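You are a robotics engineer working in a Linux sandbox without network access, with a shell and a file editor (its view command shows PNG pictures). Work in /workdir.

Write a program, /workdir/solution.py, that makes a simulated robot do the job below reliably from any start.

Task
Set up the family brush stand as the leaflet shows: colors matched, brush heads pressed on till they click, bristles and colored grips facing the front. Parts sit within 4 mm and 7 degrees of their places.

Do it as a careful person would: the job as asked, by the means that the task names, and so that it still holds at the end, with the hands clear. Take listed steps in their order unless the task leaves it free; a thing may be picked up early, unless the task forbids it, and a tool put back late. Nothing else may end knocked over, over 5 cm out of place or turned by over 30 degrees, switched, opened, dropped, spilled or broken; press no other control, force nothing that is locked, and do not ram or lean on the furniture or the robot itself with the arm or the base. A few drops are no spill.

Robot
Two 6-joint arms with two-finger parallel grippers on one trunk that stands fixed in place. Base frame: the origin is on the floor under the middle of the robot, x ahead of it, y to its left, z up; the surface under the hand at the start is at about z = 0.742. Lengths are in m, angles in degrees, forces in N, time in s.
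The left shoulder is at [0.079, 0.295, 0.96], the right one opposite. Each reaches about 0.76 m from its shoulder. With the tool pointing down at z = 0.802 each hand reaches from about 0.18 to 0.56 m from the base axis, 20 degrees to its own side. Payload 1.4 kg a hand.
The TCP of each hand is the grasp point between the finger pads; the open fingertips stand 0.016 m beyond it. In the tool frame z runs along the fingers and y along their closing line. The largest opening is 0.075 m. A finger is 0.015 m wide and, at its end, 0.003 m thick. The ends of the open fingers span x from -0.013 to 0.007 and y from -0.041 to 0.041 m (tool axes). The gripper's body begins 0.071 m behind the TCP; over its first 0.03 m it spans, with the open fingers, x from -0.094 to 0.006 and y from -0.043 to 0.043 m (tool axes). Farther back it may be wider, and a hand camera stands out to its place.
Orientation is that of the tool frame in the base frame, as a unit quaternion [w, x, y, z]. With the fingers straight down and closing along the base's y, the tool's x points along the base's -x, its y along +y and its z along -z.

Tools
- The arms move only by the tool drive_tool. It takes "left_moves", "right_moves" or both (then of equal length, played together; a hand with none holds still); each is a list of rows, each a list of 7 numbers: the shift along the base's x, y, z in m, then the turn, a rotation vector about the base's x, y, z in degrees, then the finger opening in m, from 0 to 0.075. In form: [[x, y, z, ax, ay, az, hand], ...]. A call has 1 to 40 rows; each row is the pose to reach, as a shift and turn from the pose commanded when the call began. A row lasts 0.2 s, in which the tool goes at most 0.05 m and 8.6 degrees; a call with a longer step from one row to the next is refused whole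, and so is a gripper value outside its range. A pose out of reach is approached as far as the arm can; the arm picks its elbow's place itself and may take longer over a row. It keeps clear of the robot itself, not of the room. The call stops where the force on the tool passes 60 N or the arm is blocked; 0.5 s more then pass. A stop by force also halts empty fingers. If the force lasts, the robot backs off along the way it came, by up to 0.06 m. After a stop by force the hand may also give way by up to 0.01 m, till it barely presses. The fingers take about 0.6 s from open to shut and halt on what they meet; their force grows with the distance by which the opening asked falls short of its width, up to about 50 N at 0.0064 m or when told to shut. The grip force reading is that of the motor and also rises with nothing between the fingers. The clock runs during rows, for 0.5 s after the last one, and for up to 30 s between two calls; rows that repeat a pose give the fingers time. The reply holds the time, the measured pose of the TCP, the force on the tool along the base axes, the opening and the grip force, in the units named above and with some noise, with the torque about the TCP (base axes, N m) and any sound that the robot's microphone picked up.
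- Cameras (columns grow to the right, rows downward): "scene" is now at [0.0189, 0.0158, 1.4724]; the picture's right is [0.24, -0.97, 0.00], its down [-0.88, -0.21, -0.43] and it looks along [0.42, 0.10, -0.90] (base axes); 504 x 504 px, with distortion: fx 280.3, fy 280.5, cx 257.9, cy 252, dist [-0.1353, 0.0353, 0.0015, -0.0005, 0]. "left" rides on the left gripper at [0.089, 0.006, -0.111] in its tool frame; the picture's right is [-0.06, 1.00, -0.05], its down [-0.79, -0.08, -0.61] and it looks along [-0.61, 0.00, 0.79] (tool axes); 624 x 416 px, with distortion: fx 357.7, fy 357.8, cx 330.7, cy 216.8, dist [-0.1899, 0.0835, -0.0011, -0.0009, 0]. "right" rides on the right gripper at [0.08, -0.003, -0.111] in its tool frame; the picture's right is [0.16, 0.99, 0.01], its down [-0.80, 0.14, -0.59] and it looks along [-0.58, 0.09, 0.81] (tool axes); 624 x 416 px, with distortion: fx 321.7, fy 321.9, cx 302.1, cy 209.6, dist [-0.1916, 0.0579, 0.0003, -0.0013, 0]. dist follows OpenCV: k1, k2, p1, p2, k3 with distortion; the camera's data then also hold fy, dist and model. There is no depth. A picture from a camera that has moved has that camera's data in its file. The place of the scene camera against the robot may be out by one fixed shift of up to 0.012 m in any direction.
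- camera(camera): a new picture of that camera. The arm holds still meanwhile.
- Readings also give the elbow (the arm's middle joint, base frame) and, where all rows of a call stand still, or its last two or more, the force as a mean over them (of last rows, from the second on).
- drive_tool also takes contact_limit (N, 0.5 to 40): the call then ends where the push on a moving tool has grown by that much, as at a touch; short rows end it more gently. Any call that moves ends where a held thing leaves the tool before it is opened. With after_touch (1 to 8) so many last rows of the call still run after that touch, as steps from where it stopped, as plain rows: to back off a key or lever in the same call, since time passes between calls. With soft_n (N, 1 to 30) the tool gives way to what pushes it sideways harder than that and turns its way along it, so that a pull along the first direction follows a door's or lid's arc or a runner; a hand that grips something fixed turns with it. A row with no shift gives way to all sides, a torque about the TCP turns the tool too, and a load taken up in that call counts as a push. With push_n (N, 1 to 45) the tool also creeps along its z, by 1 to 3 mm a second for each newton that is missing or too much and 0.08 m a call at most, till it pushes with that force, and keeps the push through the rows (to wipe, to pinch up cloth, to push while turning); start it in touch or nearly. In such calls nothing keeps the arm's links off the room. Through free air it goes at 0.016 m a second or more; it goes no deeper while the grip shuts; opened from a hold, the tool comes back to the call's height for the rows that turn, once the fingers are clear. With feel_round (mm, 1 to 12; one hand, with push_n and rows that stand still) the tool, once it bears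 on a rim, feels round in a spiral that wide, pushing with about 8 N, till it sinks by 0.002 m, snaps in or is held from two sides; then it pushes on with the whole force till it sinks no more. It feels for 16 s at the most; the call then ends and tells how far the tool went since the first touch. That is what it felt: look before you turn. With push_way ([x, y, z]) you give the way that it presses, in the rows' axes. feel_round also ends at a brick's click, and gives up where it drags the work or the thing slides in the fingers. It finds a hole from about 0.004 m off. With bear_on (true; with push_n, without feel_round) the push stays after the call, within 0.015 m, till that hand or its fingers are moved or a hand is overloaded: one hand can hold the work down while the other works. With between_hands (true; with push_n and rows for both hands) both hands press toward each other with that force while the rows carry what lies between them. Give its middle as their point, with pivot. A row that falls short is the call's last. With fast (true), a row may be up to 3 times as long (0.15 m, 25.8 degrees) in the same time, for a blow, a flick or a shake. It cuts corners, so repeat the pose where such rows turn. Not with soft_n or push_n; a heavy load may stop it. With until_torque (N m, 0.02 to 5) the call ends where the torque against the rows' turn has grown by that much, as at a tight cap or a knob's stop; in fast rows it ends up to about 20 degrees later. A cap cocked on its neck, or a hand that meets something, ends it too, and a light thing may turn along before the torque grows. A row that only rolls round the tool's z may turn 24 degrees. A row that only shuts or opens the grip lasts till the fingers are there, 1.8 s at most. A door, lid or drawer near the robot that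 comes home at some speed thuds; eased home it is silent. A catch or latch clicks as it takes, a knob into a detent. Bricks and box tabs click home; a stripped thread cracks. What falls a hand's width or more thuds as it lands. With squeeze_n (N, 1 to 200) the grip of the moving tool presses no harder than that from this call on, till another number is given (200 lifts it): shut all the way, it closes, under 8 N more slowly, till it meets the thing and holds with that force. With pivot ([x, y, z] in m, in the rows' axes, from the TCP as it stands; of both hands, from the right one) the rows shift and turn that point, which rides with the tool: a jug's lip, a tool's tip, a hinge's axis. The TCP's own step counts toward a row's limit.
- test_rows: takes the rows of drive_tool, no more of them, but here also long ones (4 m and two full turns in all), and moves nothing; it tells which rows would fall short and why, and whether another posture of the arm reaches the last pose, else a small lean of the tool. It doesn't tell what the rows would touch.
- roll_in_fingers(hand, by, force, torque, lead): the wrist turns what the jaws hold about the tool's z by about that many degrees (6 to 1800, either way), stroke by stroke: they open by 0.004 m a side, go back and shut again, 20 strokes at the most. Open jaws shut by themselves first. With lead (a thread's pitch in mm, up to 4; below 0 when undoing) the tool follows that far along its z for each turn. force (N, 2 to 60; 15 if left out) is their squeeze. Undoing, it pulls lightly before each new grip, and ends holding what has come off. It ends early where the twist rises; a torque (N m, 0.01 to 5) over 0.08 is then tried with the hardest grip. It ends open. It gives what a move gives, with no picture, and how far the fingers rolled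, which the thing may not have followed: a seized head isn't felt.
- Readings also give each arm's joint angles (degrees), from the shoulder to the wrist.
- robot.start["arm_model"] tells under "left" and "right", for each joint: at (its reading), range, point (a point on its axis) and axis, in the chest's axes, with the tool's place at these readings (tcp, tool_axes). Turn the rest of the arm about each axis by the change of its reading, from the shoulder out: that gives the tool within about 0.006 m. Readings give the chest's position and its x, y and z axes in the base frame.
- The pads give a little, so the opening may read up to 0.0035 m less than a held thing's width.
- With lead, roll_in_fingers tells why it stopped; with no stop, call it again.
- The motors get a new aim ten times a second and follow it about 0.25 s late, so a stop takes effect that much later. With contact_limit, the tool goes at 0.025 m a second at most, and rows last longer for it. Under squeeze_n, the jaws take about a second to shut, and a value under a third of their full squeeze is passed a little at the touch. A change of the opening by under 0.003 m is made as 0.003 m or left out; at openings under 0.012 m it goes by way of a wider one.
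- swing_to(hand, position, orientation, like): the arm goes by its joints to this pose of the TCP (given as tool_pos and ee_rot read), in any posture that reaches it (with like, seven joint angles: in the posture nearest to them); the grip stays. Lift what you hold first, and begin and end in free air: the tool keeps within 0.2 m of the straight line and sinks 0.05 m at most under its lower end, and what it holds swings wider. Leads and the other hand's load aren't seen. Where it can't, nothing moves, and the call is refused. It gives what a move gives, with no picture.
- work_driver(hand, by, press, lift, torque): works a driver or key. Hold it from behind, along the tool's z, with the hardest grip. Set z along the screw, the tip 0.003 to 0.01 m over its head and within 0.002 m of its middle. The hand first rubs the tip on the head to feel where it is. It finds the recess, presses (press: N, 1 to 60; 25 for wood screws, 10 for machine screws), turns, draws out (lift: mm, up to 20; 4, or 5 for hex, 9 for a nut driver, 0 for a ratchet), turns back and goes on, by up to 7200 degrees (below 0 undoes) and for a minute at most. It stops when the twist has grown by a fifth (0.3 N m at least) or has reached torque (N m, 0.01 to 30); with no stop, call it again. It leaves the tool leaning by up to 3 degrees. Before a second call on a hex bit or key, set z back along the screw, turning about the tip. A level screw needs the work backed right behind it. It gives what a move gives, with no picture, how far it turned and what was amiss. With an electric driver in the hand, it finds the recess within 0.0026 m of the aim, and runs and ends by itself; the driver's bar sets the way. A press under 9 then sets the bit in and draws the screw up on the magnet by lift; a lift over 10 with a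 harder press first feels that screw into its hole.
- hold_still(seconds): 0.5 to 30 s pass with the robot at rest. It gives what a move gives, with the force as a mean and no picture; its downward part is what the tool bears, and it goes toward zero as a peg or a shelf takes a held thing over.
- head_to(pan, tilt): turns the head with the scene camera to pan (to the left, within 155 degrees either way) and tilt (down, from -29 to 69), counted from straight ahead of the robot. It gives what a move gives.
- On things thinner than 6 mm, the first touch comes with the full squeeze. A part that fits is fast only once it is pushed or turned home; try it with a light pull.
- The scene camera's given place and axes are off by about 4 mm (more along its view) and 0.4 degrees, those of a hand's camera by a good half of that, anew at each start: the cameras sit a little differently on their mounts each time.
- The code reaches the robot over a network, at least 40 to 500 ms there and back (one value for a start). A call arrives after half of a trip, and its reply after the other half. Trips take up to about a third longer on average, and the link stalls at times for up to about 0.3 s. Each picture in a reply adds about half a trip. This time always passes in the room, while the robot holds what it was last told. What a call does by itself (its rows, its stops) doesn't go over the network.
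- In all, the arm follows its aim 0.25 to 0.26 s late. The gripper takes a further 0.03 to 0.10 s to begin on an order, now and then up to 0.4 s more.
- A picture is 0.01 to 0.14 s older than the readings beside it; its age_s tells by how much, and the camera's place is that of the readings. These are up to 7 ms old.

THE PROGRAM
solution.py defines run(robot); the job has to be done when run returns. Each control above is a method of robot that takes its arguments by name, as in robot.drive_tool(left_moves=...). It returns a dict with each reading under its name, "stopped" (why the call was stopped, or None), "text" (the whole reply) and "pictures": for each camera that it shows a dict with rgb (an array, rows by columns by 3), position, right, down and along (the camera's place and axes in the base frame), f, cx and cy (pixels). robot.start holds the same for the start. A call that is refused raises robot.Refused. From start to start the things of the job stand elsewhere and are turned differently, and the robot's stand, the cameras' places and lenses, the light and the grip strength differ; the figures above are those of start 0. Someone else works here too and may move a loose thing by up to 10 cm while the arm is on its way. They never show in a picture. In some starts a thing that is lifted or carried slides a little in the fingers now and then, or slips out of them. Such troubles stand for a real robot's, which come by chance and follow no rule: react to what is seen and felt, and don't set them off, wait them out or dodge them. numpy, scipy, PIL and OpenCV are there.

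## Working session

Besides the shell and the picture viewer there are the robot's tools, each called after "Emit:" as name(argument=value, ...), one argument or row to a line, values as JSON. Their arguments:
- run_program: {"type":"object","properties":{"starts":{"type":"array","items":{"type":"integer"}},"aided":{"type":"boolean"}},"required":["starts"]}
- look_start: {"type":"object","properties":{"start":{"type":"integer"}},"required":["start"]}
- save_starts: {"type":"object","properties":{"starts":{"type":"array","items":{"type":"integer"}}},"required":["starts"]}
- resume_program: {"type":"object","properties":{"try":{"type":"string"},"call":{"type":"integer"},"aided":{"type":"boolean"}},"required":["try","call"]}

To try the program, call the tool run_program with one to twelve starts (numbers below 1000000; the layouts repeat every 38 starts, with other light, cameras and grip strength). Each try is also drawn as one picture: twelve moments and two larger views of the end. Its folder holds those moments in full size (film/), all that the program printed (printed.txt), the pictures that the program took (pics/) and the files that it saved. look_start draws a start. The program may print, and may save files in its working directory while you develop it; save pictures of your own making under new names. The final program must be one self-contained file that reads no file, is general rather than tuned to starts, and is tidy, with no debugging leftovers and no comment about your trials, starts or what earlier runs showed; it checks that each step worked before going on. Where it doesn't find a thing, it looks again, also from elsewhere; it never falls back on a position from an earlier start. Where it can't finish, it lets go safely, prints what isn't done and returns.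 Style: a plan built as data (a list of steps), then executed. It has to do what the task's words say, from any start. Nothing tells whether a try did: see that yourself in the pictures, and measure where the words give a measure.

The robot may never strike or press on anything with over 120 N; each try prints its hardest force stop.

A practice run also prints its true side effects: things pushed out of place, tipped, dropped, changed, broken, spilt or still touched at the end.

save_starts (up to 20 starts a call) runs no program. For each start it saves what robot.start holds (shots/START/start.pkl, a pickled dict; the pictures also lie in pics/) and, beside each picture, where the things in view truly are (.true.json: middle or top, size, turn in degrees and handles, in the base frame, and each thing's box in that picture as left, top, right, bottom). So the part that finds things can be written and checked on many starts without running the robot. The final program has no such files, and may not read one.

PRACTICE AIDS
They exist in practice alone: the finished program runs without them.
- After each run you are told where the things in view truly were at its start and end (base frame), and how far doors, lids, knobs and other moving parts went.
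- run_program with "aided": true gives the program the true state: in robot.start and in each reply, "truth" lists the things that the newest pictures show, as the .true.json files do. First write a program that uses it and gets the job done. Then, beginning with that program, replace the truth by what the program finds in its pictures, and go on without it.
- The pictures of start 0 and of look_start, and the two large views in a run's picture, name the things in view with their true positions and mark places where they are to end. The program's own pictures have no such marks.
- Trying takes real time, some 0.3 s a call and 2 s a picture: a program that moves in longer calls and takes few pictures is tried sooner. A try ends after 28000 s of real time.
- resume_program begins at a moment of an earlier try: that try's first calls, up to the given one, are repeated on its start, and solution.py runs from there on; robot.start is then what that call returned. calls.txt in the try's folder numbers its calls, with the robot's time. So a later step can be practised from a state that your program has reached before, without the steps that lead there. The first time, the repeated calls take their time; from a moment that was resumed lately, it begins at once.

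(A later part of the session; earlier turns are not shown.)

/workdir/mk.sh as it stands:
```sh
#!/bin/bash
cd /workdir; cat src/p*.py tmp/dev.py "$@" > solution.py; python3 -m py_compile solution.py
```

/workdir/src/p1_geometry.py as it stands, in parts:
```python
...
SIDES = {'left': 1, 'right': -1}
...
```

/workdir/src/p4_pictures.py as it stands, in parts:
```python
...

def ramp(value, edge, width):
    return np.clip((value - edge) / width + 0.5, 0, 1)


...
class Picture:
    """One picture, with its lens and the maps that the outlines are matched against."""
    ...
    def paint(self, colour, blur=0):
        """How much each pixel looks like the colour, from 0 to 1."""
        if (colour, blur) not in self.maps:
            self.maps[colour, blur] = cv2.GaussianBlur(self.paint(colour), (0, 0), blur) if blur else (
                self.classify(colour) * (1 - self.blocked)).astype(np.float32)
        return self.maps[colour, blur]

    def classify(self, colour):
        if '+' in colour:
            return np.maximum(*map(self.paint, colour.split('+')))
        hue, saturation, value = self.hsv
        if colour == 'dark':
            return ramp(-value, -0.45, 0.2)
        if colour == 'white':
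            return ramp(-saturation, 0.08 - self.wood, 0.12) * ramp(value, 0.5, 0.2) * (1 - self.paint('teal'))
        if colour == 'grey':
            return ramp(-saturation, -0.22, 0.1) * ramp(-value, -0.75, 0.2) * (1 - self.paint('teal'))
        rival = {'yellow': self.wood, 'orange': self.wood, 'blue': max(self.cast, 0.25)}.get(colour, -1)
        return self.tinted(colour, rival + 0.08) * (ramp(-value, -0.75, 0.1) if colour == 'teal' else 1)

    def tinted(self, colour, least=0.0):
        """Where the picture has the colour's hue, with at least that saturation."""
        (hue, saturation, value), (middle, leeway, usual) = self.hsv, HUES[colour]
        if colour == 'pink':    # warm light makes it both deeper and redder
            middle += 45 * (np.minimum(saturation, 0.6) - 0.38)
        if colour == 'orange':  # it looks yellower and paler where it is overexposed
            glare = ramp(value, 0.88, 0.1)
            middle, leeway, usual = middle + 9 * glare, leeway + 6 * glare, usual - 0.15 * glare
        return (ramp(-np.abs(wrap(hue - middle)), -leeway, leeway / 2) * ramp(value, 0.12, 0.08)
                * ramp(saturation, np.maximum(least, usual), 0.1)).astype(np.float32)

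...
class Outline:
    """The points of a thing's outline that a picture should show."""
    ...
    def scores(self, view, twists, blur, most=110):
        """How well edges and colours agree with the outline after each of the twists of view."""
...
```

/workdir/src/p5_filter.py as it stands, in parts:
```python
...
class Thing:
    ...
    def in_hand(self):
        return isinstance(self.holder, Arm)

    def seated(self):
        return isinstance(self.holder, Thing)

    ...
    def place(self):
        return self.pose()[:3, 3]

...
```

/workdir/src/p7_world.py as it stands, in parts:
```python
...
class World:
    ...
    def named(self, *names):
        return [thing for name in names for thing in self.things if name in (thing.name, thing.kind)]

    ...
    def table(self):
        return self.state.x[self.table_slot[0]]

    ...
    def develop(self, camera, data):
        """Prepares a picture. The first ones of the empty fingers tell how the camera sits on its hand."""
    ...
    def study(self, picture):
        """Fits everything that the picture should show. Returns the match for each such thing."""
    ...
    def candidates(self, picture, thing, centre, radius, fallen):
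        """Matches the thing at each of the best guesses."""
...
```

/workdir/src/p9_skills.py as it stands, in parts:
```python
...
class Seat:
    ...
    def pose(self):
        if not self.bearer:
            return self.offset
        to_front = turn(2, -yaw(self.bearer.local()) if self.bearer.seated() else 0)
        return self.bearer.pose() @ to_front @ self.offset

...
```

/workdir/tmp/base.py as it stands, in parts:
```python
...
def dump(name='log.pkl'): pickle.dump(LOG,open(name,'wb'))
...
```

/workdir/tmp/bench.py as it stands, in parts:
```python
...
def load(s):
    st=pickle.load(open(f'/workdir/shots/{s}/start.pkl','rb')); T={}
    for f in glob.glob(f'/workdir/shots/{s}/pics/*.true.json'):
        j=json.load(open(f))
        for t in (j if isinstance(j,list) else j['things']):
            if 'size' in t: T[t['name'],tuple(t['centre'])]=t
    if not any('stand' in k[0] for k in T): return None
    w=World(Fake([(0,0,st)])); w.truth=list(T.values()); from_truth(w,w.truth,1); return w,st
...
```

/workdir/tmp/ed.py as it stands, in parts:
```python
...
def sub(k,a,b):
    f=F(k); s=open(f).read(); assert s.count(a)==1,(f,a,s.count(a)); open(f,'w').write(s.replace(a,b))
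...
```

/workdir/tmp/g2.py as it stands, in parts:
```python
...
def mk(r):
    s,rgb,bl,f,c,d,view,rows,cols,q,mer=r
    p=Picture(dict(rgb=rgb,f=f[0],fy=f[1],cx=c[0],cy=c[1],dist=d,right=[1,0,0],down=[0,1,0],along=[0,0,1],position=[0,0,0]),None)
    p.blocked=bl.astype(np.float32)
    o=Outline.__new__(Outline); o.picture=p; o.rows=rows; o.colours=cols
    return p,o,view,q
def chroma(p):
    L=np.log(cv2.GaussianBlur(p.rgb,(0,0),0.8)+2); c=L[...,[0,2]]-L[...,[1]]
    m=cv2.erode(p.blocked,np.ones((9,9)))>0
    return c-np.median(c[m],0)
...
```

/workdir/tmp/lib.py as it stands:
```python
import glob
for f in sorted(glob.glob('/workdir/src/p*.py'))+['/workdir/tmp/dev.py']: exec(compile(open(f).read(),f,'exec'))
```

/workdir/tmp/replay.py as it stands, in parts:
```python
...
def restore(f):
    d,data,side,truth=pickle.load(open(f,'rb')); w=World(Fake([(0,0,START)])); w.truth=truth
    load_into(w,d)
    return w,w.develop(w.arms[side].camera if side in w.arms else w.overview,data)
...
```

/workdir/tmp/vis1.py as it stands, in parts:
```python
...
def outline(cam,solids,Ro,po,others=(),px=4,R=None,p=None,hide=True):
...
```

View /workdir/tmp/a.png

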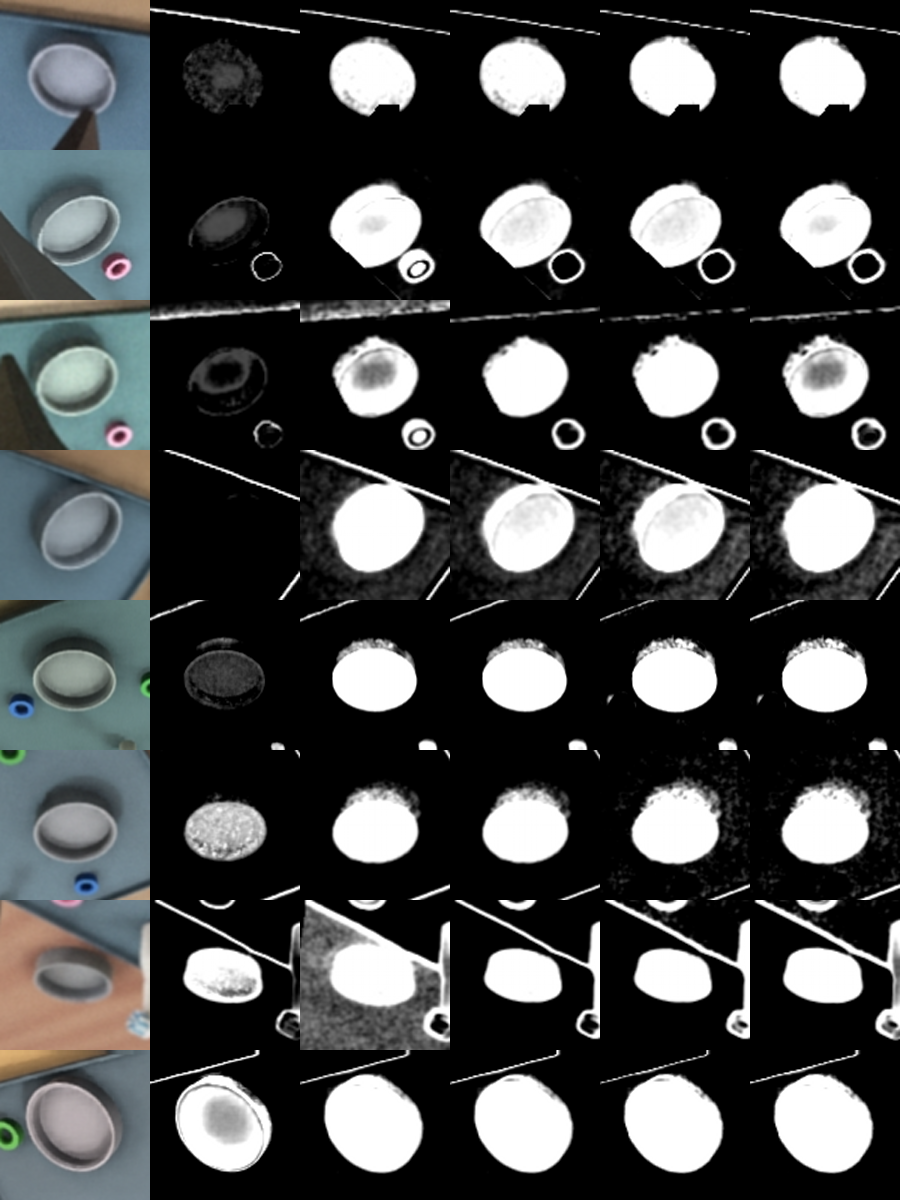

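```bash
cd /workdir/tmp; cat > g3.py <<'E'
from bench import *
def prep(s):
    out=[]
    try: w,p=restore(s)
    except Exception: return out
    if not p.camera.arm: return out
    ms=w.study(p)
    for t,m in ms.items():
        if t.kind in('saucer','stand') and m.quality>.45 and m.share>.3 and not t.in_hand():
            k=t.kind+('_deck' if t.kind=='saucer' and t.place()[2]>w.table()+15 else '')
            out.append((k,(s,p.rgb.astype(np.uint8),p.blocked>0,p.focal,p.centre,p.distortion,m.view,m.outline.rows,m.outline.colours,m.quality,m.merit)))
        elif t.kind=='saucer' and m.quality>.3 and t.in_hand():
            out.append(('held',(s,p.rgb.astype(np.uint8),p.blocked>0,p.focal,p.centre,p.distortion,m.view,m.outline.rows,m.outline.colours,m.quality,m.merit)))
    return out
if __name__=='__main__':
    S=[f for d in sorted(glob.glob('/workdir/runs/04[013]_*')) for f in (sorted(glob.glob(d+'/s0[3-9]?.pkl'))[::2]+sorted(glob.glob(d+'/s*.pkl'))[-3:])]
    R=sum(Pool(2).map(prep,S),[]); print(len(S),len(R)); pickle.dump(R,open('g3.pkl','wb'))
E
time OMP_NUM_THREADS=1 python3 g3.py
cat > g4.py <<'E'
from g2 import *
R3=pickle.load(open('g3.pkl','rb'))+[('first',r) for r in R]
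def mkv(a,b,c0):
    def v(p):
        c=chroma(p); return ramp(c[...,0]+.25*c[...,1],a,0.07)*ramp(c[...,1]-c[...,0],b,0.1)*ramp(-p.hsv[2],-c0,0.2)
    return v
V=[v0,mkv(-.172,.05,.75),mkv(-.172,.05,.8),mkv(-.172,.05,.85),mkv(-.172,.1,.8),mkv(-.172,.14,.8),mkv(-.172,.14,2)]
T={}
for k,r in R3:
    p,o,view,q=mk(r); row=[]
    for v in V:
        p.maps={}; g=(v(p)*(1-p.blocked)).astype(np.float32); p.maps['grey',0]=g
        row.append(q+o.scores(view,np.zeros((1,6)),0)[0])
    T.setdefault(k,[]).append(row)
for k in T: print(k,len(T[k])); print(np.percentile(T[k],[0,5,25,50],axis=0).round(2))
E
python3 g4.py
```

```text
195 196
stand 108
[[1.56 1.53 1.51 1.49 1.49 1.48 1.45]
 [1.75 1.76 1.76 1.75 1.75 1.73 1.67]
 [1.99 2.01 2.02 2.02 2.02 1.99 1.96]
 [2.17 2.19 2.18 2.17 2.17 2.15 2.11]]
saucer 28
[[1.27 1.42 1.43 1.43 1.43 1.4  1.4 ]
 [1.33 1.49 1.49 1.49 1.49 1.45 1.44]
 [1.42 1.61 1.61 1.61 1.59 1.56 1.56]
 [1.55 1.73 1.73 1.72 1.72 1.72 1.72]]
held 29
[[1.33 1.47 1.47 1.47 1.45 1.36 1.18]
 [1.49 1.51 1.5  1.5  1.46 1.42 1.37]
 [1.64 1.62 1.62 1.59 1.54 1.5  1.5 ]
 [1.73 1.71 1.71 1.69 1.66 1.62 1.57]]
saucer_deck 31
[[1.44 1.44 1.44 1.44 1.33 1.21 1.1 ]
 [1.55 1.55 1.53 1.5  1.36 1.22 1.17]
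 [1.63 1.61 1.66 1.63 1.5  1.35 1.32]
 [1.81 1.75 1.77 1.75 1.66 1.52 1.47]]
first 82
[[1.18 1.55 1.55 1.56 1.55 1.32 1.33]
 [1.28 1.59 1.61 1.61 1.58 1.54 1.52]
 [1.63 1.71 1.73 1.75 1.71 1.68 1.69]
 [1.82 1.88 1.88 1.88 1.87 1.85 1.87]]
real	0m39.699s
user	1m14.002s
sys	0m1.604s
```

```bash
cd /workdir/tmp; cat > g5.py <<'E'
from g2 import *
A=[]
for r in R:
    p=mk(r)[0]; L=np.log(p.smooth+2); c=L[...,[0,2]]-L[...,[1]]
    A.append(np.r_[np.median(c[p.blocked>0],0),np.median(c[cv2.erode(p.blocked,np.ones((9,9)))>0],0)])
A=np.array(A); print(A.mean(0),A.std(0),np.abs(A[:,:2]-A[:,2:]).max(0))
E
python3 g5.py; cat ed.py
```

```text
[ 0.11 -0.12  0.11 -0.12] [0.06 0.06 0.06 0.06] [0.   0.01]
import glob
def F(k): return glob.glob(f'/workdir/src/p{k}_*.py')[0] if not str(k).endswith('.py') else '/workdir/'+k
def sub(k,a,b):
    f=F(k); s=open(f).read(); assert s.count(a)==1,(f,a,s.count(a)); open(f,'w').write(s.replace(a,b))
def between(k,a,b,new):
    f=F(k); s=open(f).read(); assert s.count(a)==1,(f,a,s.count(a)); i=s.index(a); j=s.index(b,i+1) if b else len(s); open(f,'w').write(s[:i]+new+s[j:])
```

```bash
cd /workdir; cp -r src src_v8; cd tmp; cat > e.py <<'E'
from ed import *
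sub('4',"""            return ramp(-saturation, -0.22, 0.1) * ramp(-value, -0.75, 0.2) * (1 - self.paint('teal'))
""","""            red, blue = self.against_fingers()
            return ramp(red + blue / 4, -0.172, 0.07) * ramp(blue - red, 0.05, 0.1) * ramp(-value, -0.8, 0.2)
""")
sub('4',"""    def tinted(self""","""    def against_fingers(self):
        \"\"\"How much redder and bluer each pixel is than the fingers, which tell the colour of the light.\"\"\"
        ratios = np.log(self.smooth[..., ::2] + 2) - np.log(self.smooth[..., 1:2] + 2)
        fingers = np.median(ratios[self.blocked > 0], 0) if self.blocked.any() else FINGER_TINT
        return np.moveaxis(ratios - fingers, 2, 0)

    def tinted(self""")
sub('4',"""

def ramp(""","""FINGER_TINT = (0.11, -0.12)


def ramp(""")
E
python3 e.py; sed -n 1,14p ../src/p4_pictures.py; cd ..; ./mk.sh; cd tmp; OMP_NUM_THREADS=1 python3 bench.py
cat > g6.py <<'E'
from replay import *
for n in (21,23,25,27,29,31):
    w,p=restore(f'/workdir/runs/043_start70/s{n:03d}.pkl'); w.study(p); t=w.named('saucer')[0]
    tray=min(w.named('tray'),key=lambda t:t.place()[1])
    ms=sorted(w.candidates(p,t,tray.place(),220,False),key=lambda m:-m.merit)
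    print(n,[(round(m.merit,2),(p.camera.pose()@m.view)[:2,3].round().tolist()) for m in ms])
E
python3 g6.py
```

```text
# ---------------------------------------------------------------- pictures

# Hue, its leeway and the least saturation of each colour.
HUES = {'pink': (334, 31, 0.17), 'blue': (222, 22, 0.26), 'green': (110, 36, 0.3), 'yellow': (46, 14, 0.5),
        'orange': (27, 14, 0.55), 'teal': (170, 65, 0.05)}
# Weights for the logarithms of red, green and blue, and the least sum that tells a grip from white in any light.
GRIP_TESTS = {'pink': ((0.67, -1, 0.33), 0.23), 'blue': ((-1, 0, 1), 0.13), 'green': ((-0.67, 1, -0.33), 0.2)}
FINGER_TINT = (0.11, -0.12)


def ramp(value, edge, width):
    return np.clip((value - edge) / width + 0.5, 0, 1)

98
stand 35 need 1.45 pct [2.04 2.31] 258ls:1.84/0.71 5rs:1.97/0.72 253ls:2.00/0.69 25ls:2.04/0.79 201ls:2.05/0.72 258rs:2.08/0.71 30rs:2.09/0.74
tray 17 need 1.15 pct [2.11 2.39] 242rt:1.90/0.74 5rt:2.04/0.88 3rt:2.16/0.83 10rt:2.17/0.85 217rt:2.20/0.90 252rt:2.22/0.87 201rt:2.34/0.95
cup 48 need 1.7 pct [1.97 2.26] 18lc:1.82/0.70 229lc:1.87/0.84 33lc:1.95/0.90 212lc:1.96/0.86 245lc:1.96/0.96 243lc:1.97/0.87 70lc:2.00/0.91
handle 83 need 1.5 pct [1.9  2.17] 210lb:1.21/0.75 242lb:1.61/0.74 27lb:1.69/0.80 233lb:1.76/0.65 203lb:1.81/0.88 226lb:1.81/0.82 246lb:1.81/0.80
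floss 47 need 1.75 pct [2.11 2.4 ] 12lf:2.00/0.66 240lf:2.00/0.58 36lf:2.01/0.74 19lf:2.03/0.82 202lf:2.11/0.64 2lf:2.12/0.81 0lf:2.17/0.87
ring 83 need 1.95 pct [2.11 2.39] 244rp:1.82/0.88 251rp:1.91/0.78 19lg:1.98/0.79 254rg:2.03/0.76 5rp:2.07/0.72 26rg:2.08/0.82 207rp:2.10/1.00
head 141 need 1.65 pct [1.81 2.13] 228rh:1.31/0.68 10rh:1.59/0.74 228rh:1.60/0.81 244rh:1.64/0.88 205rh:1.67/0.86 205rh:1.70/0.86 205rh:1.71/0.85
saucer 50 need 1.45 pct [1.74 1.94] 213rs:1.62/0.49 24rs:1.65/0.46 5rs:1.66/0.42 19rs:1.67/0.51 33rs:1.72/0.47 238rs:1.74/0.52 233rs:1.74/0.63
21 [(np.float64(1.98), [456.0, -173.0]), (np.float64(1.75), [455.0, -173.0]), (np.float64(1.14), [481.0, -2.0]), (np.float64(0.9), [504.0, 61.0]), (np.float64(0.87), [504.0, 62.0]), (np.float64(0.57), [387.0, -92.0])]
23 [(np.float64(1.71), [457.0, -173.0]), (np.float64(1.69), [457.0, -173.0]), (np.float64(1.55), [488.0, -10.0]), (np.float64(0.81), [494.0, -36.0]), (np.float64(0.75), [495.0, -36.0]), (np.float64(0.69), [394.0, -97.0])]
25 [(np.float64(1.9), [456.0, -172.0]), (np.float64(1.63), [455.0, -173.0]), (np.float64(0.99), [475.0, 3.0]), (np.float64(0.72), [503.0, 53.0]), (np.float64(0.69), [512.0, 81.0]), (np.float64(0.44), [386.0, -89.0])]
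27 [(np.float64(1.58), [456.0, -174.0]), (np.float64(1.57), [456.0, -174.0]), (np.float64(1.55), [456.0, -174.0]), (np.float64(0.47), [391.0, -92.0]), (np.float64(0.45), [441.0, -44.0]), (np.float64(0.33), [460.0, -243.0])]
29 [(np.float64(1.48), [457.0, -173.0]), (np.float64(1.48), [457.0, -173.0]), (np.float64(1.44), [457.0, -173.0]), (np.float64(1.33), [478.0, 7.0]), (np.float64(1.3), [478.0, 7.0]), (np.float64(0.7), [536.0, -220.0])]
31 [(np.float64(1.4), [457.0, -174.0]), (np.float64(1.33), [490.0, -18.0]), (np.float64(1.32), [490.0, -17.0]), (np.float64(1.32), [490.0, -17.0]), (np.float64(1.06), [511.0, 83.0]), (np.float64(1.03), [511.0, 54.0])]
```

```bash
cd /workdir/tmp; cat > g7.py <<'E'
from bench import *
rows=[]
def row(p,cols):
    ims=[p.rgb]+[np.dstack([p.paint(c)*255]*3) for c in cols]
    rows.append(np.hstack([cv2.resize(i.astype(np.float32),(468,312)) for i in ims]))
w,p=restore(f'/workdir/runs/043_start70/s031.pkl'); row(p,['grey','white'])
w,st=load('210'); row(w.develop(w.arms['left'].camera,st['pictures']['left']),['blue','white'])
w,st=load('228'); row(w.develop(w.arms['right'].camera,st['pictures']['right']),['teal','white'])
w,st=load('244'); row(w.develop(w.arms['right'].camera,st['pictures']['right']),['pink','white'])
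cv2.imwrite('a.png',np.clip(np.vstack(rows),0,255)[...,::-1].astype(np.uint8))
E
python3 g7.py
```

```text
(no output)
```

View /workdir/tmp/a.png

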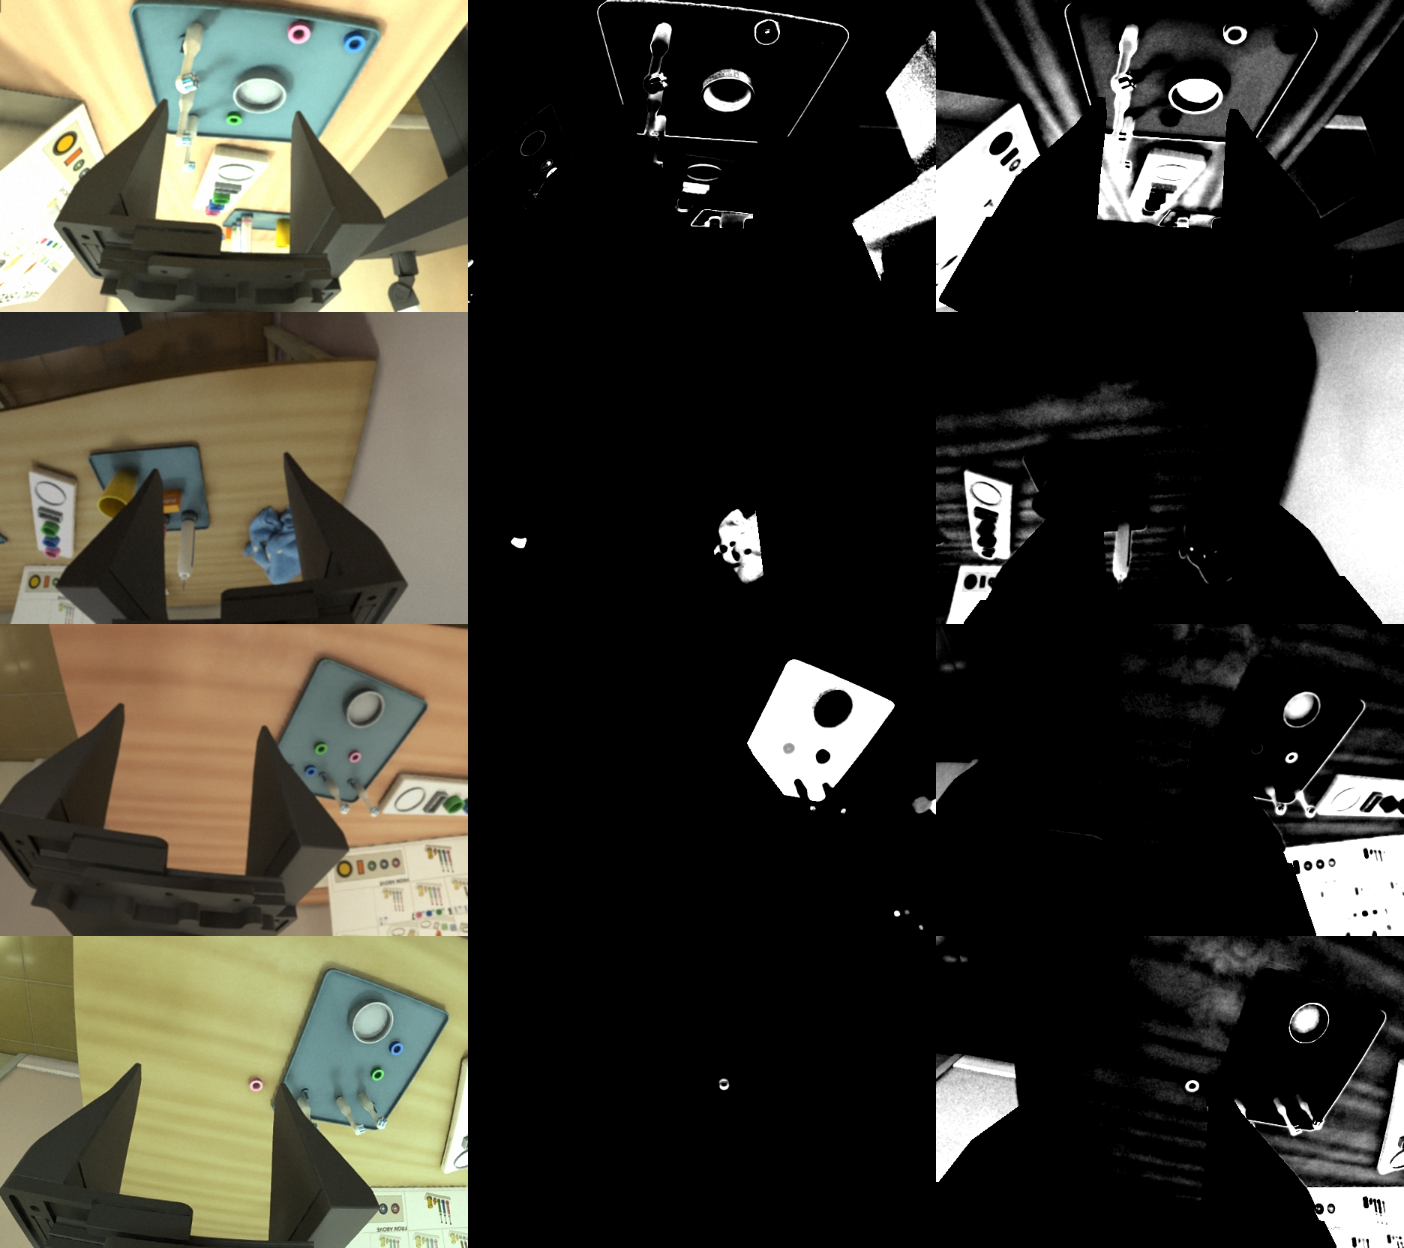

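```bash
cd /workdir/tmp; cat > g8.py <<'E'
from bench import *
def pack(s,p,ms):
    L=[(t.kind+('_held' if t.in_hand() else '_seated' if t.seated() else ''),t.name,m.view,m.outline.rows,m.outline.colours,m.quality) for t,m in ms.items() if m.share>0.7 and m.quality>.45]
    return (s,p.rgb.astype(np.uint8),p.blocked>0,p.focal,p.centre,p.distortion,L)
def prep(s):
    if s.endswith('.pkl'):
        w,p=restore(s)
        return [pack(s[14:-4],p,w.study(p))] if p.camera.arm else []
    r=load(s); out=[]
    if not r: return out
    w,st=r
    for side in SIDES:
        p=w.develop(w.arms[side].camera,st['pictures'][side]); w.study(p); out.append(pack(s+side[0],p,w.study(p)))
    return out
if __name__=='__main__':
    S=[d for d in os.listdir('/workdir/shots') if glob.glob(f'/workdir/shots/{d}/pics/*.true.json') and os.path.exists(f'/workdir/shots/{d}/start.pkl')]
    S+=[f for d in sorted(glob.glob('/workdir/runs/04[013]_*')) for f in sorted(glob.glob(d+'/s*.pkl'))[::12]]
    R=[r for r in sum(Pool(2).map(prep,S),[]) if r[-1]]; print(len(S),len(R)); pickle.dump(R,open('g8.pkl','wb'))
E
time OMP_NUM_THREADS=1 python3 g8.py
cat > g9.py <<'E'
from replay import *
from multiprocessing import Pool
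cv2.setNumThreads(1)
R=pickle.load(open('g8.pkl','rb'))
def pic(r,rgb):
    s,_,bl,f,c,d,L=r
    p=Picture(dict(rgb=rgb,f=f[0],fy=f[1],cx=c[0],cy=c[1],dist=d,right=[1,0,0],down=[0,1,0],along=[0,0,1],position=[0,0,0]),None)
    p.blocked=bl.astype(np.float32); return p
def v0(r): return r[1]
def expo(r): return np.percentile(r[1].max(2)[~r[2]],85)/255
def v1(r): return np.clip(r[1]*max(1,0.78/expo(r)),0,255)
def v2(r): return np.clip(r[1]*max(1,0.85/expo(r)),0,255)
def wb(r,k):
    f=np.log(np.median(r[1][r[2]],0)+2.); t=np.array([.11,0,-.12])-(f-f[1]); t-=t.mean()
    fade=1-ramp(r[1].min(2,keepdims=True)/255,.85,.25)
    return np.exp(k*t*fade)
def v3(r): return np.clip(v1(r)*wb(r,.5),0,255)
def v4(r): return np.clip(v1(r)*wb(r,1),0,255)
V=[v0,v1,v2,v3,v4]
def one(r):
    out=[]
    P=[pic(r,v(r)) for v in V]
    for k,name,view,rows,cols,q in r[-1]:
        row=[]
        for p in P:
            o=Outline.__new__(Outline); o.picture=p; o.rows=rows; o.colours=cols
            row.append(q+o.scores(view,np.zeros((1,6)),0)[0])
        out.append((k,r[0]+name[0],row))
    return out
if __name__=='__main__':
    print(np.percentile([expo(r) for r in R],[0,5,25,50,75,95]))
    A=sum(Pool(2).map(one,R),[])
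    for k in sorted({a[0] for a in A}):
        T=np.array([a[2] for a in A if a[0]==k])
        if len(T)>15: print(f'{k:14s}{len(T):4d}',*np.percentile(T,[0,3,10,50],axis=0).round(2))
E
OMP_NUM_THREADS=1 python3 g9.py
```

```text
355 410
[0.58 0.71 0.8  0.86 0.93 1.  ]
cup             68 [1.68 1.68 1.68 1.68 1.65] [1.83 1.83 1.83 1.83 1.75] [1.91 1.92 1.94 1.9  1.87] [2.18 2.18 2.16 2.17 2.16]
cup_seated      30 [1.72 1.72 1.73 1.69 1.59] [1.82 1.82 1.82 1.81 1.61] [1.88 1.88 1.88 1.86 1.7 ] [2.06 2.06 2.06 2.04 2.02]
floss           63 [1.83 1.83 1.83 1.76 1.66] [1.96 1.96 1.98 1.91 1.92] [2.08 2.09 2.09 2.11 2.04] [2.38 2.38 2.38 2.4  2.4 ]
handle         144 [1.25 1.4  1.46 1.39 1.37] [1.64 1.64 1.65 1.68 1.69] [1.8  1.8  1.81 1.82 1.83] [2.15 2.15 2.15 2.16 2.17]
handle_seated   88 [1.33 1.33 1.33 1.43 1.42] [1.48 1.48 1.48 1.51 1.54] [1.58 1.58 1.58 1.59 1.61] [2.04 2.04 2.04 2.05 2.05]
head           313 [1.27 1.27 1.28 1.29 1.17] [1.49 1.51 1.51 1.46 1.35] [1.73 1.75 1.76 1.74 1.69] [2.08 2.08 2.09 2.08 2.07]
head_seated     47 [1.24 1.24 1.24 1.25 1.27] [1.42 1.42 1.42 1.4  1.39] [1.49 1.49 1.49 1.49 1.52] [1.8  1.81 1.83 1.81 1.79]
ring           312 [1.53 1.53 1.53 1.51 1.47] [1.79 1.79 1.77 1.8  1.76] [2.01 2.01 1.99 2.05 2.01] [2.4  2.4  2.4  2.4  2.39]
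ring_seated     89 [1.55 1.55 1.55 1.65 1.57] [1.66 1.66 1.66 1.7  1.71] [1.81 1.81 1.81 1.92 1.9 ] [2.24 2.24 2.24 2.27 2.28]
saucer          80 [1.62 1.62 1.62 1.62 1.62] [1.66 1.66 1.67 1.66 1.66] [1.72 1.72 1.74 1.73 1.73] [1.89 1.89 1.9  1.89 1.89]
stand           69 [1.84 1.84 1.84 1.84 1.83] [1.94 1.92 1.91 1.94 1.93] [2.01 2.02 2.01 2.03 2.02] [2.26 2.26 2.26 2.26 2.26]
tray           141 [1.33 1.33 1.33 1.59 1.54] [1.63 1.64 1.64 1.65 1.64] [1.74 1.74 1.74 1.8  1.81] [2.13 2.14 2.14 2.12 2.11]
real	2m5.744s
user	3m54.661s
sys	0m3.475s
```

```bash
cd /workdir/tmp; grep -n "ramp(value, 0.5, 0.2)" ../src/p4_pictures.py; cat > e.py <<'E'
from ed import *
sub('4',"""            return ramp(-saturation, 0.08 - self.wood, 0.12) * ramp(value, 0.5, 0.2) * (1 - self.paint('teal'))
""","""            bright = ramp(value, min(0.6 * np.percentile(value[self.blocked == 0], 85), 0.5), 0.2)
            return ramp(-saturation, 0.08 - self.wood, 0.12) * bright * (1 - self.paint('teal'))
""")
E
python3 e.py; cd ..; ./mk.sh; cat src/p8_planning.py
```

```text
69:            return ramp(-saturation, 0.08 - self.wood, 0.12) * ramp(value, 0.5, 0.2) * (1 - self.paint('teal'))


# ---------------------------------------------------------------- planning

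class Hold:
    """How a kind of thing is held, how deep it sits in its place and how much play it has there.

    heights maps those of the fingertips over the thing's foot to a cost. widths maps the hand's
    azimuth against the thing to the thing's width; a round thing has one width for all azimuths.
    """

    def __init__(self, heights, widths, squeeze, depth, play, bite=0, leans=(0,), room=8):
        self.heights, self.squeeze, self.bite, self.leans = heights, squeeze, bite, leans
        self.depth, self.play, self.room = depth, play, room
        self.widths = widths if isinstance(widths, dict) else dict.fromkeys(np.arange(0, 360, 7.5), widths)


HOLDS = {'floss': Hold({24: 0, 33: 2}, {0: 44, 90: 18, 180: 44, 270: 18}, squeeze=15, depth=12, play=0.8),
         'saucer': Hold({7.3: 0}, 56, squeeze=12, depth=5, play=0.5),
         'cup': Hold({56: 0}, 55, squeeze=10, depth=12, play=2, bite=3),
         'handle': Hold({55: 0, 72: 0, 88: 0}, 28, squeeze=30, depth=18, play=0.5, bite=6),
         'ring': Hold({0.8: 0, 4.8: 10}, 18, squeeze=10, depth=30, play=0.4, leans=(0, 5, 10, 15)),
         'head': Hold({6: 0, 14: 3}, dict.fromkeys(range(0, 360, 6), 14), squeeze=25, depth=22, play=0.2, room=13)}
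HOOK = Hold({4.2: 0}, 0, squeeze=10, depth=0, play=0, room=0)
PITCHES = np.arange(0, 91, 5)
# The cost of a head's grasp by the angle between its bristles and the fingers' faces. The head has ten sides:
# it may roll if it is held by two edges, and a finger turns it if it meets the bristles aslant.
ROLL_COSTS = {0: 2.5, 6: 2, 12: 0.6, 18: 0, 24: 0.6, 30: 3, 36: 14, 54: 14, 60: 6, 66: 3, 90: 2}
TRAVEL_ROOM, LIFT, HOVER = 28, 32, 14


def hand_balls(arm):
    """Rows of x, y, z, radius and finger side for balls that cover the hand, with its fingers shut."""
    balls = []
    for z in (15, 8, 0, -11.6, -22, -32, -42, -55, -69):
        back, thick = (np.interp(-z, -FINGER[:, 0], FINGER[:, k]) for k in (1, 2))
        radius = thick / 2
        for x in np.linspace(FINGER_FRONT - 0.6 * radius, back + 0.6 * radius, 3 if z > 5 else 5):
            balls += [(x, side * radius, min(z, 14), radius, side) for side in (1, -1)]
    balls += [(-44 - side * x, side * 21, -72, 9, side) for x in (30, 44) for side in (1, -1)]
    balls += [(x, y, -86, 18, 0) for x in (-81, -56, -31, -6) for y in (-30, 0, 30)]
    balls += [(-44, 0, z, 33, 0) for z in (-115, -140, -166, -195)]
    lens = carry(arm.camera.local(), [0, 0, -5])
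    return np.array(balls + [(*lens, 20, 0)] + [(x, lens[1], -125, 13, 0) for x in (5, 30, 55)])


def thing_balls(thing, frame):
    """Balls that cover a thing at that pose."""
    if thing.height > 3 * thing.radius:
        points, radius = np.outer(np.linspace(thing.radius / 2, thing.height - thing.radius, 12), UP), thing.radius
    else:
        points, radius = on_round(*grid(np.arange(0, 360, 30), [thing.radius], [0, thing.height])), 0
    return np.c_[carry(frame, points), np.tile([radius, 0], (len(points), 1))]


def trunk_distance(points):
    """How far the points are from the robot's trunk and from its shoulders."""
    x, y, z = points[..., 0], np.abs(points[..., 1]), points[..., 2]
    trunk = np.maximum(np.maximum(x - 173, y - 440), z - 870)
    return np.minimum(trunk, np.maximum(np.hypot(x - 60, y - 300) - 75, z - 1030))


def clearance(world, tools, balls, gaps, ignore=None, over=None):
    """The least distance between the hand and anything else, for each of the tool's poses.

    With over, only what stands higher than that counts, and the rims of the trays.
    """
    local = balls[:, :3] + np.multiply.outer(np.multiply.outer(gaps, balls[:, 4]), [0, 0.5, 0])
    points = carry(tools, local)
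    room = points[..., 2] - (0 if over else world.table() + world.unknown_height(points))
    room = np.minimum(room, trunk_distance(points))
    for thing in world.located():
        if thing is not ignore and not thing.in_hand():
            frame = thing.pose()
            near = norm(points - thing.middle()) < np.hypot(1.42 * thing.radius, thing.height / 2) + 70
            inside = carry(inverse(frame), points[near])
            for solid in thing.bodies:
                rim = over and solid.colour == 'teal'
                if rim or not (over and upright(frame) and carry(frame @ solid.at, solid.high)[2] < over):
                    room[near] = np.minimum(room[near], solid.distance(inside, TRAY_RIM if rim else 0))
    return (room - balls[:, 3]).min(-1)


def viewpoint(world, arm, target, distance, azimuth, pitch):
    """The free pose of the tool that comes nearest to that view of the target, and how far it falls short."""
    farther, aside, steeper, roll = grid([0, -40, 20, 45, 80, 130, 200], np.arange(-180, 180, 12),
                                         np.arange(0, 71, 10) - pitch, [0, 50, -50, 100, -100])
    sight = arm.camera.local() @ turn(0, 12.4)
    axes = aim(azimuth + aside, pitch + steeper) @ pose(axes=sight[:3, :3])
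    tools = pose(target) @ axes @ turn(2, roll) @ shift(z=-distance - farther) @ inverse(sight)
    shortfall = (farther / 50) ** 2 + (aside / 30) ** 2 + (steeper / 20) ** 2 + np.abs(roll) / 30
    reached = np.nonzero(joint_margin(arm.solve(tools)) > 3)[0]
    for batch in np.array_split(reached[shortfall[reached].argsort()], 8):
        free = batch[clearance(world, tools[batch], hand_balls(arm), 75) > 22] if len(batch) else ()
        if len(free):
            return shortfall[free[0]], tools[free[0]]
    return np.inf, None


def route(world, arm, goal):
    """Joint angles to pass through on the way to goal, so that the hand keeps away from everything."""
    balls = np.vstack([hand_balls(arm)] + ([thing_balls(arm.held, arm.held.local())] if arm.held else []))
    ends = arm.poses([arm.q, goal])
    end_rooms = clearance(world, ends, balls, arm.gap)

    def cost(a, b):
        length = norm(np.subtract(b, a) * [9, 9, 6, 4, 3, 2])
        tools = arm.poses(np.linspace(a, b, int(length / 18) + 3))
        from_ends = norm(norm((tools[:, None] - ends) * [70, 70, 70, 1]))
        wanted = np.minimum((end_rooms - 2 + 0.2 * from_ends).min(1), TRAVEL_ROOM)
        return length + 40 + 20 * max((wanted - clearance(world, tools, balls, arm.gap)).max(), 0) ** 2, length

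    direct, length = cost(arm.q, goal)
    if direct < length + 100:
        return [goal]
    vias = []
    for tool in (ends[0], ends[1], arm.poses((arm.q + goal) / 2)):
        outward = unit((tool[:3, 3] - shoulder(arm.side)) * [1, 1, 0])
        for up, back, lean in zip(*grid([20, 70, 130, 200], [0, 70, 160], [0, 25])):
            q = arm.solve(nudge(tool, np.r_[up * UP - back * outward, lean * np.cross(outward, UP)]))
            if joint_margin(q) > 1:
                vias.append(q)
    leaving, arriving = ([cost(end, via)[0] for via in vias] for end in (arm.q, goal))
    choices = [(direct, [goal])] + [(a + b, [via, goal]) for a, b, via in zip(leaving, arriving, vias)]
    if min(total for total, _ in choices) > length + 500:
        heights = links(arm.side, vias)[-1][:, 2, 3] if vias else 0
        firsts, seconds = (np.argsort(costs - 3 * heights)[:7] for costs in (leaving, arriving))
        choices += [(leaving[i] + cost(vias[i], vias[j])[0] + arriving[j], [vias[i], vias[j], goal])
                    for i in firsts for j in seconds]
    total, path = min(choices, key=lambda choice: choice[0])
    if total > length + 7000:
        raise Trouble('there is no free way for the hand')
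    return path


class Grasps:
    """All the ways for an arm to hold a thing at a given pose, with a cost for each.

    The arrays run over azimuth (against the thing), pitch and height. With reverse, the hand
    comes from the thing's foot.
    """

    def __init__(self, world, arm, thing, frame, lift, reverse=False, hold=None):
        hold = hold or HOLDS[thing.kind]
        self.arm, self.thing, self.azimuths = arm, thing, np.array(list(hold.widths))
        azimuth, pitch, height = np.meshgrid(self.azimuths, PITCHES, list(hold.heights), indexing='ij')
        self.widths = np.array(list(hold.widths.values()))[:, None, None] + 0 * pitch
        self.openings = np.minimum(self.widths + 2 * hold.room, 75)
        self.grasps = (turn(2, azimuth) @ shift(hold.bite * np.sin(pitch * RAD), 0, height + 8 * reverse)
                       @ turn(0, 180 * reverse) @ aim(0, pitch)
                       @ shift(-np.interp(pitch, [0, 45], [1.4, 6.4]), 0, -FINGER[0, 0]))
        self.backs = np.minimum((thing.radius + 22) / np.sin(np.maximum(pitch, 1) * RAD),
                                (thing.height - height + max(hold.depth, 22)) / np.cos(pitch * RAD))
        tools = frame @ self.grasps
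        stations = np.array([tools, tools @ shift(z=-self.backs / 2), tools @ shift(z=-self.backs), shift(z=lift) @ tools])
        angles = arm.solve(stations)
        self.costs = np.full(pitch.shape, np.inf)
        chosen = (joint_margin(angles).min(0) > 1.5) & (np.abs(tools[..., 2, 1]) < 0.3) & (tools[..., 2, 2] < 0.05)
        if chosen.any():
            self.costs[chosen] = (self.tightness(world, frame, stations[:, chosen], chosen)
                                  + self.awkwardness(angles[:, chosen]) + self.blindness(world, frame, tools[chosen]))
        self.costs += list(hold.heights.values()) + ((pitch - 20) / 50) ** 2
        if not upright(frame):      # both fingertips have to stay over the table
            self.costs += (tools[..., 2, 1] * self.openings / 2) ** 2
        self.rolling = (thing.kind == 'head') * np.interp(np.abs(wrap(azimuth + 90, 180)), *zip(*ROLL_COSTS.items()))
        for failure in thing.failures:
            self.costs += 6 * (norm(norm(tools[..., :3, :3] - failure[:3, :3])) < 0.45)

    def tightness(self, world, frame, stations, chosen):
        """The cost of coming near other things, or of pinching one of them too."""
        thing, balls, gaps = self.thing, hand_balls(self.arm), self.openings[chosen]
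        tips, body = (balls[:, 2] > -5) & (balls[:, 4] != 0), balls[balls[:, 4] == 0]
        roots = balls[~tips & (balls[:, 4] != 0)]
        floor = frame[2, 3] if upright(frame) else world.table() + world.support(frame[:3, 3])
        rooms = [clearance(world, station, balls[~tips], gaps, thing) for station in stations]
        rooms += [clearance(world, stations[0], balls[tips], gaps - less, thing, floor + 5.5) + less / 8
                  for less in np.outer([0, 0.5, 1], gaps - self.widths[chosen])]
        rooms += [2.5 * (clearance(world, stations[0], roots, self.widths[chosen], thing, floor + 5.5) - 1.5)]
        rooms += [(solid.distance(carry(self.grasps[chosen], body[:, :3])) - body[:, 3]).min(1) + 3
                  for solid in thing.bodies]
        room = np.min(rooms, 0)
        return np.where(room > 0.5, 60 / np.clip(room, 0.5, 16) ** 1.5, np.inf)

    @staticmethod
    def awkwardness(angles):
        """The cost of joints near their ends, of a stretched arm and of a bent wrist."""
        stretch, bend = np.maximum(65 - angles[..., 2].min(0), 0), (angles[0, :, 4] - 90) / 55
        return 6 / joint_margin(angles).min(0) + (stretch / 15) ** 2 + bend ** 2 + bend ** 4 + (angles[0, :, 5] / 90) ** 2

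    def blindness(self, world, frame, tools):
        """The cost of holding the thing so that the camera does not see it, or what is under it."""
        camera = self.arm.camera
        below = carry(inverse(tools @ camera.local()) @ frame, [-HOLDS[self.thing.kind].depth * UP])[:, 0]
        sight = np.linspace([*camera.local()[:3, 3], 0, 0], [0, 0, FINGER[0, 0], 0, 0], 10)[2:-2]
        hidden = 1 - clearance(world, tools, sight, 0, self.thing, frame[2, 3] + 20) / 10
        return 5 * np.clip((-below[:, 1] / below[:, 2] - camera.scope) / 0.2, 0, 1) + 6 * np.clip(hidden, 0, 1)

    def best(self, costs):
        return self.pick(np.unravel_index(costs.argmin(), costs.shape))

    def pick(self, index):
        return Grasp(self.arm, self.grasps[index], self.widths[index], self.backs[index], self.openings[index])


class Grasp:
    """The tool's pose in the thing's frame, the thing's width, and the length and opening of the approach."""

    def __init__(self, arm, tool, width, back, opening):
        self.arm, self.tool, self.width, self.back, self.opening = arm, tool, width, back, opening


class Transfers:
    """The best ways to carry a thing between two poses, one for each turn that it may be left with."""

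    def __init__(self, thing, here, there):
        self.here, self.turns = here, here.azimuths
        self.costs, self.picks = np.full(len(self.turns), np.inf), {}
        for k in np.nonzero(here.widths[:, 0, 0] == here.widths[0, 0, 0])[0]:
            arrival = np.roll(there.costs + there.rolling, -k, 0)
            for lean in HOLDS[thing.kind].leans:
                skip = lean // PITCHES[1]
                costs = here.costs[:, :len(PITCHES) - skip] + arrival[:, skip:] + 0.9 * lean
                if costs.min() < self.costs[k]:
                    self.costs[k], self.picks[k] = costs.min(), (np.unravel_index(costs.argmin(), costs.shape), lean)

    def pick(self, k):
        """The grasp, and the thing's pose against its goal at the end."""
        index, lean = self.picks[k]
        azimuth = self.turns[index[0]]
        return self.here.pick(index), turn(2, azimuth + self.turns[k]) @ turn(1, -lean) @ turn(2, -azimuth)


def turning_cost(thing, angles):
    left = np.abs(wrap(angles, SYMMETRY[thing.kind])) if thing.kind in SYMMETRY else 0 * angles
    return np.where(left > 1, np.inf if thing.kind == 'floss' else 3.5 + left / 25, 0)


def inland(world, points):
    """How far each point lies inside the area that the trays and the stand span, where the table is sure to be."""
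    corners = [carry(thing.pose(), thing.bodies[-1].high * np.c_[(*grid([1, -1], [1, -1], [0]),)])[:, :2]
               for thing in world.located() if thing.kind in ('tray', 'stand')]
    hull = cv2.convexHull(np.vstack(corners).astype(np.float32))
    return np.array([cv2.pointPolygonTest(hull, (x, y), True) for x, y, _ in points])


def free_spots(world, thing):
    """Level places with room for the thing; the roomiest come first."""
    others, spots = [other for other in world.located() if other is not thing], []
    places = np.c_[(*grid(np.arange(200, 650, 15), np.arange(-500, 500, 15), [world.table()]),)]
    for place in places[inland(world, places) > thing.radius + 10]:
        levels = world.support(place + on_round(np.arange(0, 360, 60), thing.radius + 20, 0))
        if not np.ptp(levels) and levels[0] < DECK:
            spot = place + levels[0] * UP
            room = min(solid.distance(carry(inverse(other.pose()), spot + 10 * UP)) for other in others
                       for solid in other.bodies[:-1 if other.kind == 'tray' else None])
            spots += [(room, spot)] * int(room > thing.radius + 20)
    apart = []
    for _, spot in sorted(spots, key=lambda item: -item[0]):
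        if all(norm(spot - other) > 65 for other in apart):
            apart.append(spot)
    return apart


def standing_poses(world, thing):
    return [pose(place) @ turn(2, angle) for place in free_spots(world, thing)
            for angle in range(0, 180, 20 if thing.kind == 'floss' else 180)]


def lying_poses(world, thing):
    """Free poses to lay a fallen thing down in, so that it can be taken from another side."""
    poses, balls = [], thing_balls(thing, np.eye(4))
    for place in [] if upright(thing.pose()) else free_spots(world, thing):
        for frame in pose(place) @ turn(2, np.arange(0, 360, 45)) @ lying(thing):
            points = carry(frame, balls[:, :3])
            if (not np.ptp(world.support(points)) and inland(world, points).min() > 15
                    and clearance(world, frame, balls, 0, thing, place[2] + 5.5) > 8):
                poses.append(frame)
    return poses[::len(poses) // 60 + 1]


class Stop:
    """A pose of a thing on its way. onward is the cost of the rest of the way, for each turn that it may have there."""

    def __init__(self, world, thing, frame, lift=LIFT):
        self.thing, self.frame, self.onward = thing, frame, np.inf
        self.grasps = {(arm, reverse): Grasps(world, arm, thing, frame, lift, reverse)
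                       for arm in world.arms.values() for reverse in {False, not upright(frame)}}

    def ways(self, stops):
        """For each stop and way to hold the thing: the costs by its turn here and by what is added, and the transfers."""
        for stop in stops:
            for key in self.grasps.keys() & stop.grasps.keys():
                if max(self.grasps[key].costs.min(), stop.grasps[key].costs.min(), np.min(stop.onward)) < np.inf:
                    transfers = Transfers(self.thing, self.grasps[key], stop.grasps[key])
                    turns = np.arange(len(transfers.turns))
                    yield transfers.costs + stop.onward.take(turns[:, None] + turns, mode='wrap'), transfers, stop


def plan_carry(world, thing, goal):
    """How to carry the thing toward goal: the grasp, the ending, and the spot to set it down at first, if any."""
    start, end = Stop(world, thing, thing.pose()), Stop(world, thing, goal, HOLDS[thing.kind].depth + HOVER)
    end.onward = turning_cost(thing, np.array(list(HOLDS[thing.kind].widths)))
    # A head has to stand somewhere first, to be turned the right way.
    stops = [end] if upright(start.frame) or thing.kind != 'head' else []
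    options = list(start.ways(stops))
    for poses, following in ((standing_poses, [end]), (lying_poses, stops)):
        if min((costs[0].min() for costs, _, _ in options), default=np.inf) > (16 if poses is standing_poses else 45):
            added = [Stop(world, thing, frame) for frame in poses(world, thing)]
            for stop in added:
                for costs, _, _ in stop.ways(following):
                    stop.onward = np.minimum(stop.onward, costs.min(1) + 5)
            stops += added
            options += start.ways(added)
    costs, transfers, stop = min(options, key=lambda option: option[0][0].min(), default=([[np.inf]], None, None))
    if np.min(costs[0]) == np.inf:
        raise Trouble(f'neither hand can bring the {thing.name} to its place')
    return *transfers.pick(costs[0].argmin()), None if stop is end else stop.frame


def plan_stroke(world, thing, angle):
    """The best grasp to turn a thing in its place toward angle, and how far it can turn it."""
    way, best = int(np.sign(angle)), (0, None, 0)
    for arm in world.arms.values():
        grasps = Grasps(world, arm, thing, thing.pose(), 3)
        costs, step = grasps.costs, grasps.azimuths[1]
        for count in range(1, int(abs(angle) / step) + 2):
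            costs = np.maximum(costs, np.roll(grasps.costs, -way * count, 0))
            amount = min(count * step, abs(angle))
            worth = 1 / np.ceil(abs(angle) / amount) / ((costs + grasps.rolling).min() + 4)
            if worth > best[0]:
                best = (worth, grasps.best(costs + grasps.rolling), way * amount)
    if not best[1]:
        raise Trouble(f'neither hand can turn the {thing.name}')
    return best[1:]


def plan_draw(world, ring):
    """For a ring that is too hemmed in to be gripped: how to hook it, and the shift that frees it."""
    start, middle = ring.pose(), np.array([[0, 0, ring.height / 2, ring.radius, 0]])
    arm = min(world.arms.values(), key=lambda arm: norm(ring.place() - shoulder(arm.side)))
    options = [(min(Grasps(world, either, ring, start, LIFT).costs.min() for either in (arm, arm.other)), None, None)]
    if options[0][0] > 12:
        hooks = Grasps(world, arm, ring, start, LIFT, hold=HOOK)
        for way in on_round(*grid(np.arange(0, 360, 15), [14, 28], [0])):
            frames = shift(*np.linspace(0, way, 6).T) @ start
            rooms = clearance(world, frames, middle, 0, ring, start[2, 3] + 3)
            if rooms.min() > min(rooms[0] - 0.5, 3):
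                costs = np.maximum(hooks.costs, Grasps(world, arm, ring, frames[-1], LIFT, hold=HOOK).costs)
                costs += ((PITCHES[:, None] - 40) / 4) ** 2
                grip = Grasps(world, arm, ring, frames[-1], LIFT).costs.min()
                options.append((5 + costs.min() / 3 + norm(way) / 30 + grip, hooks.best(costs), way))
    return min(options, key=lambda option: option[0])[1:]
```

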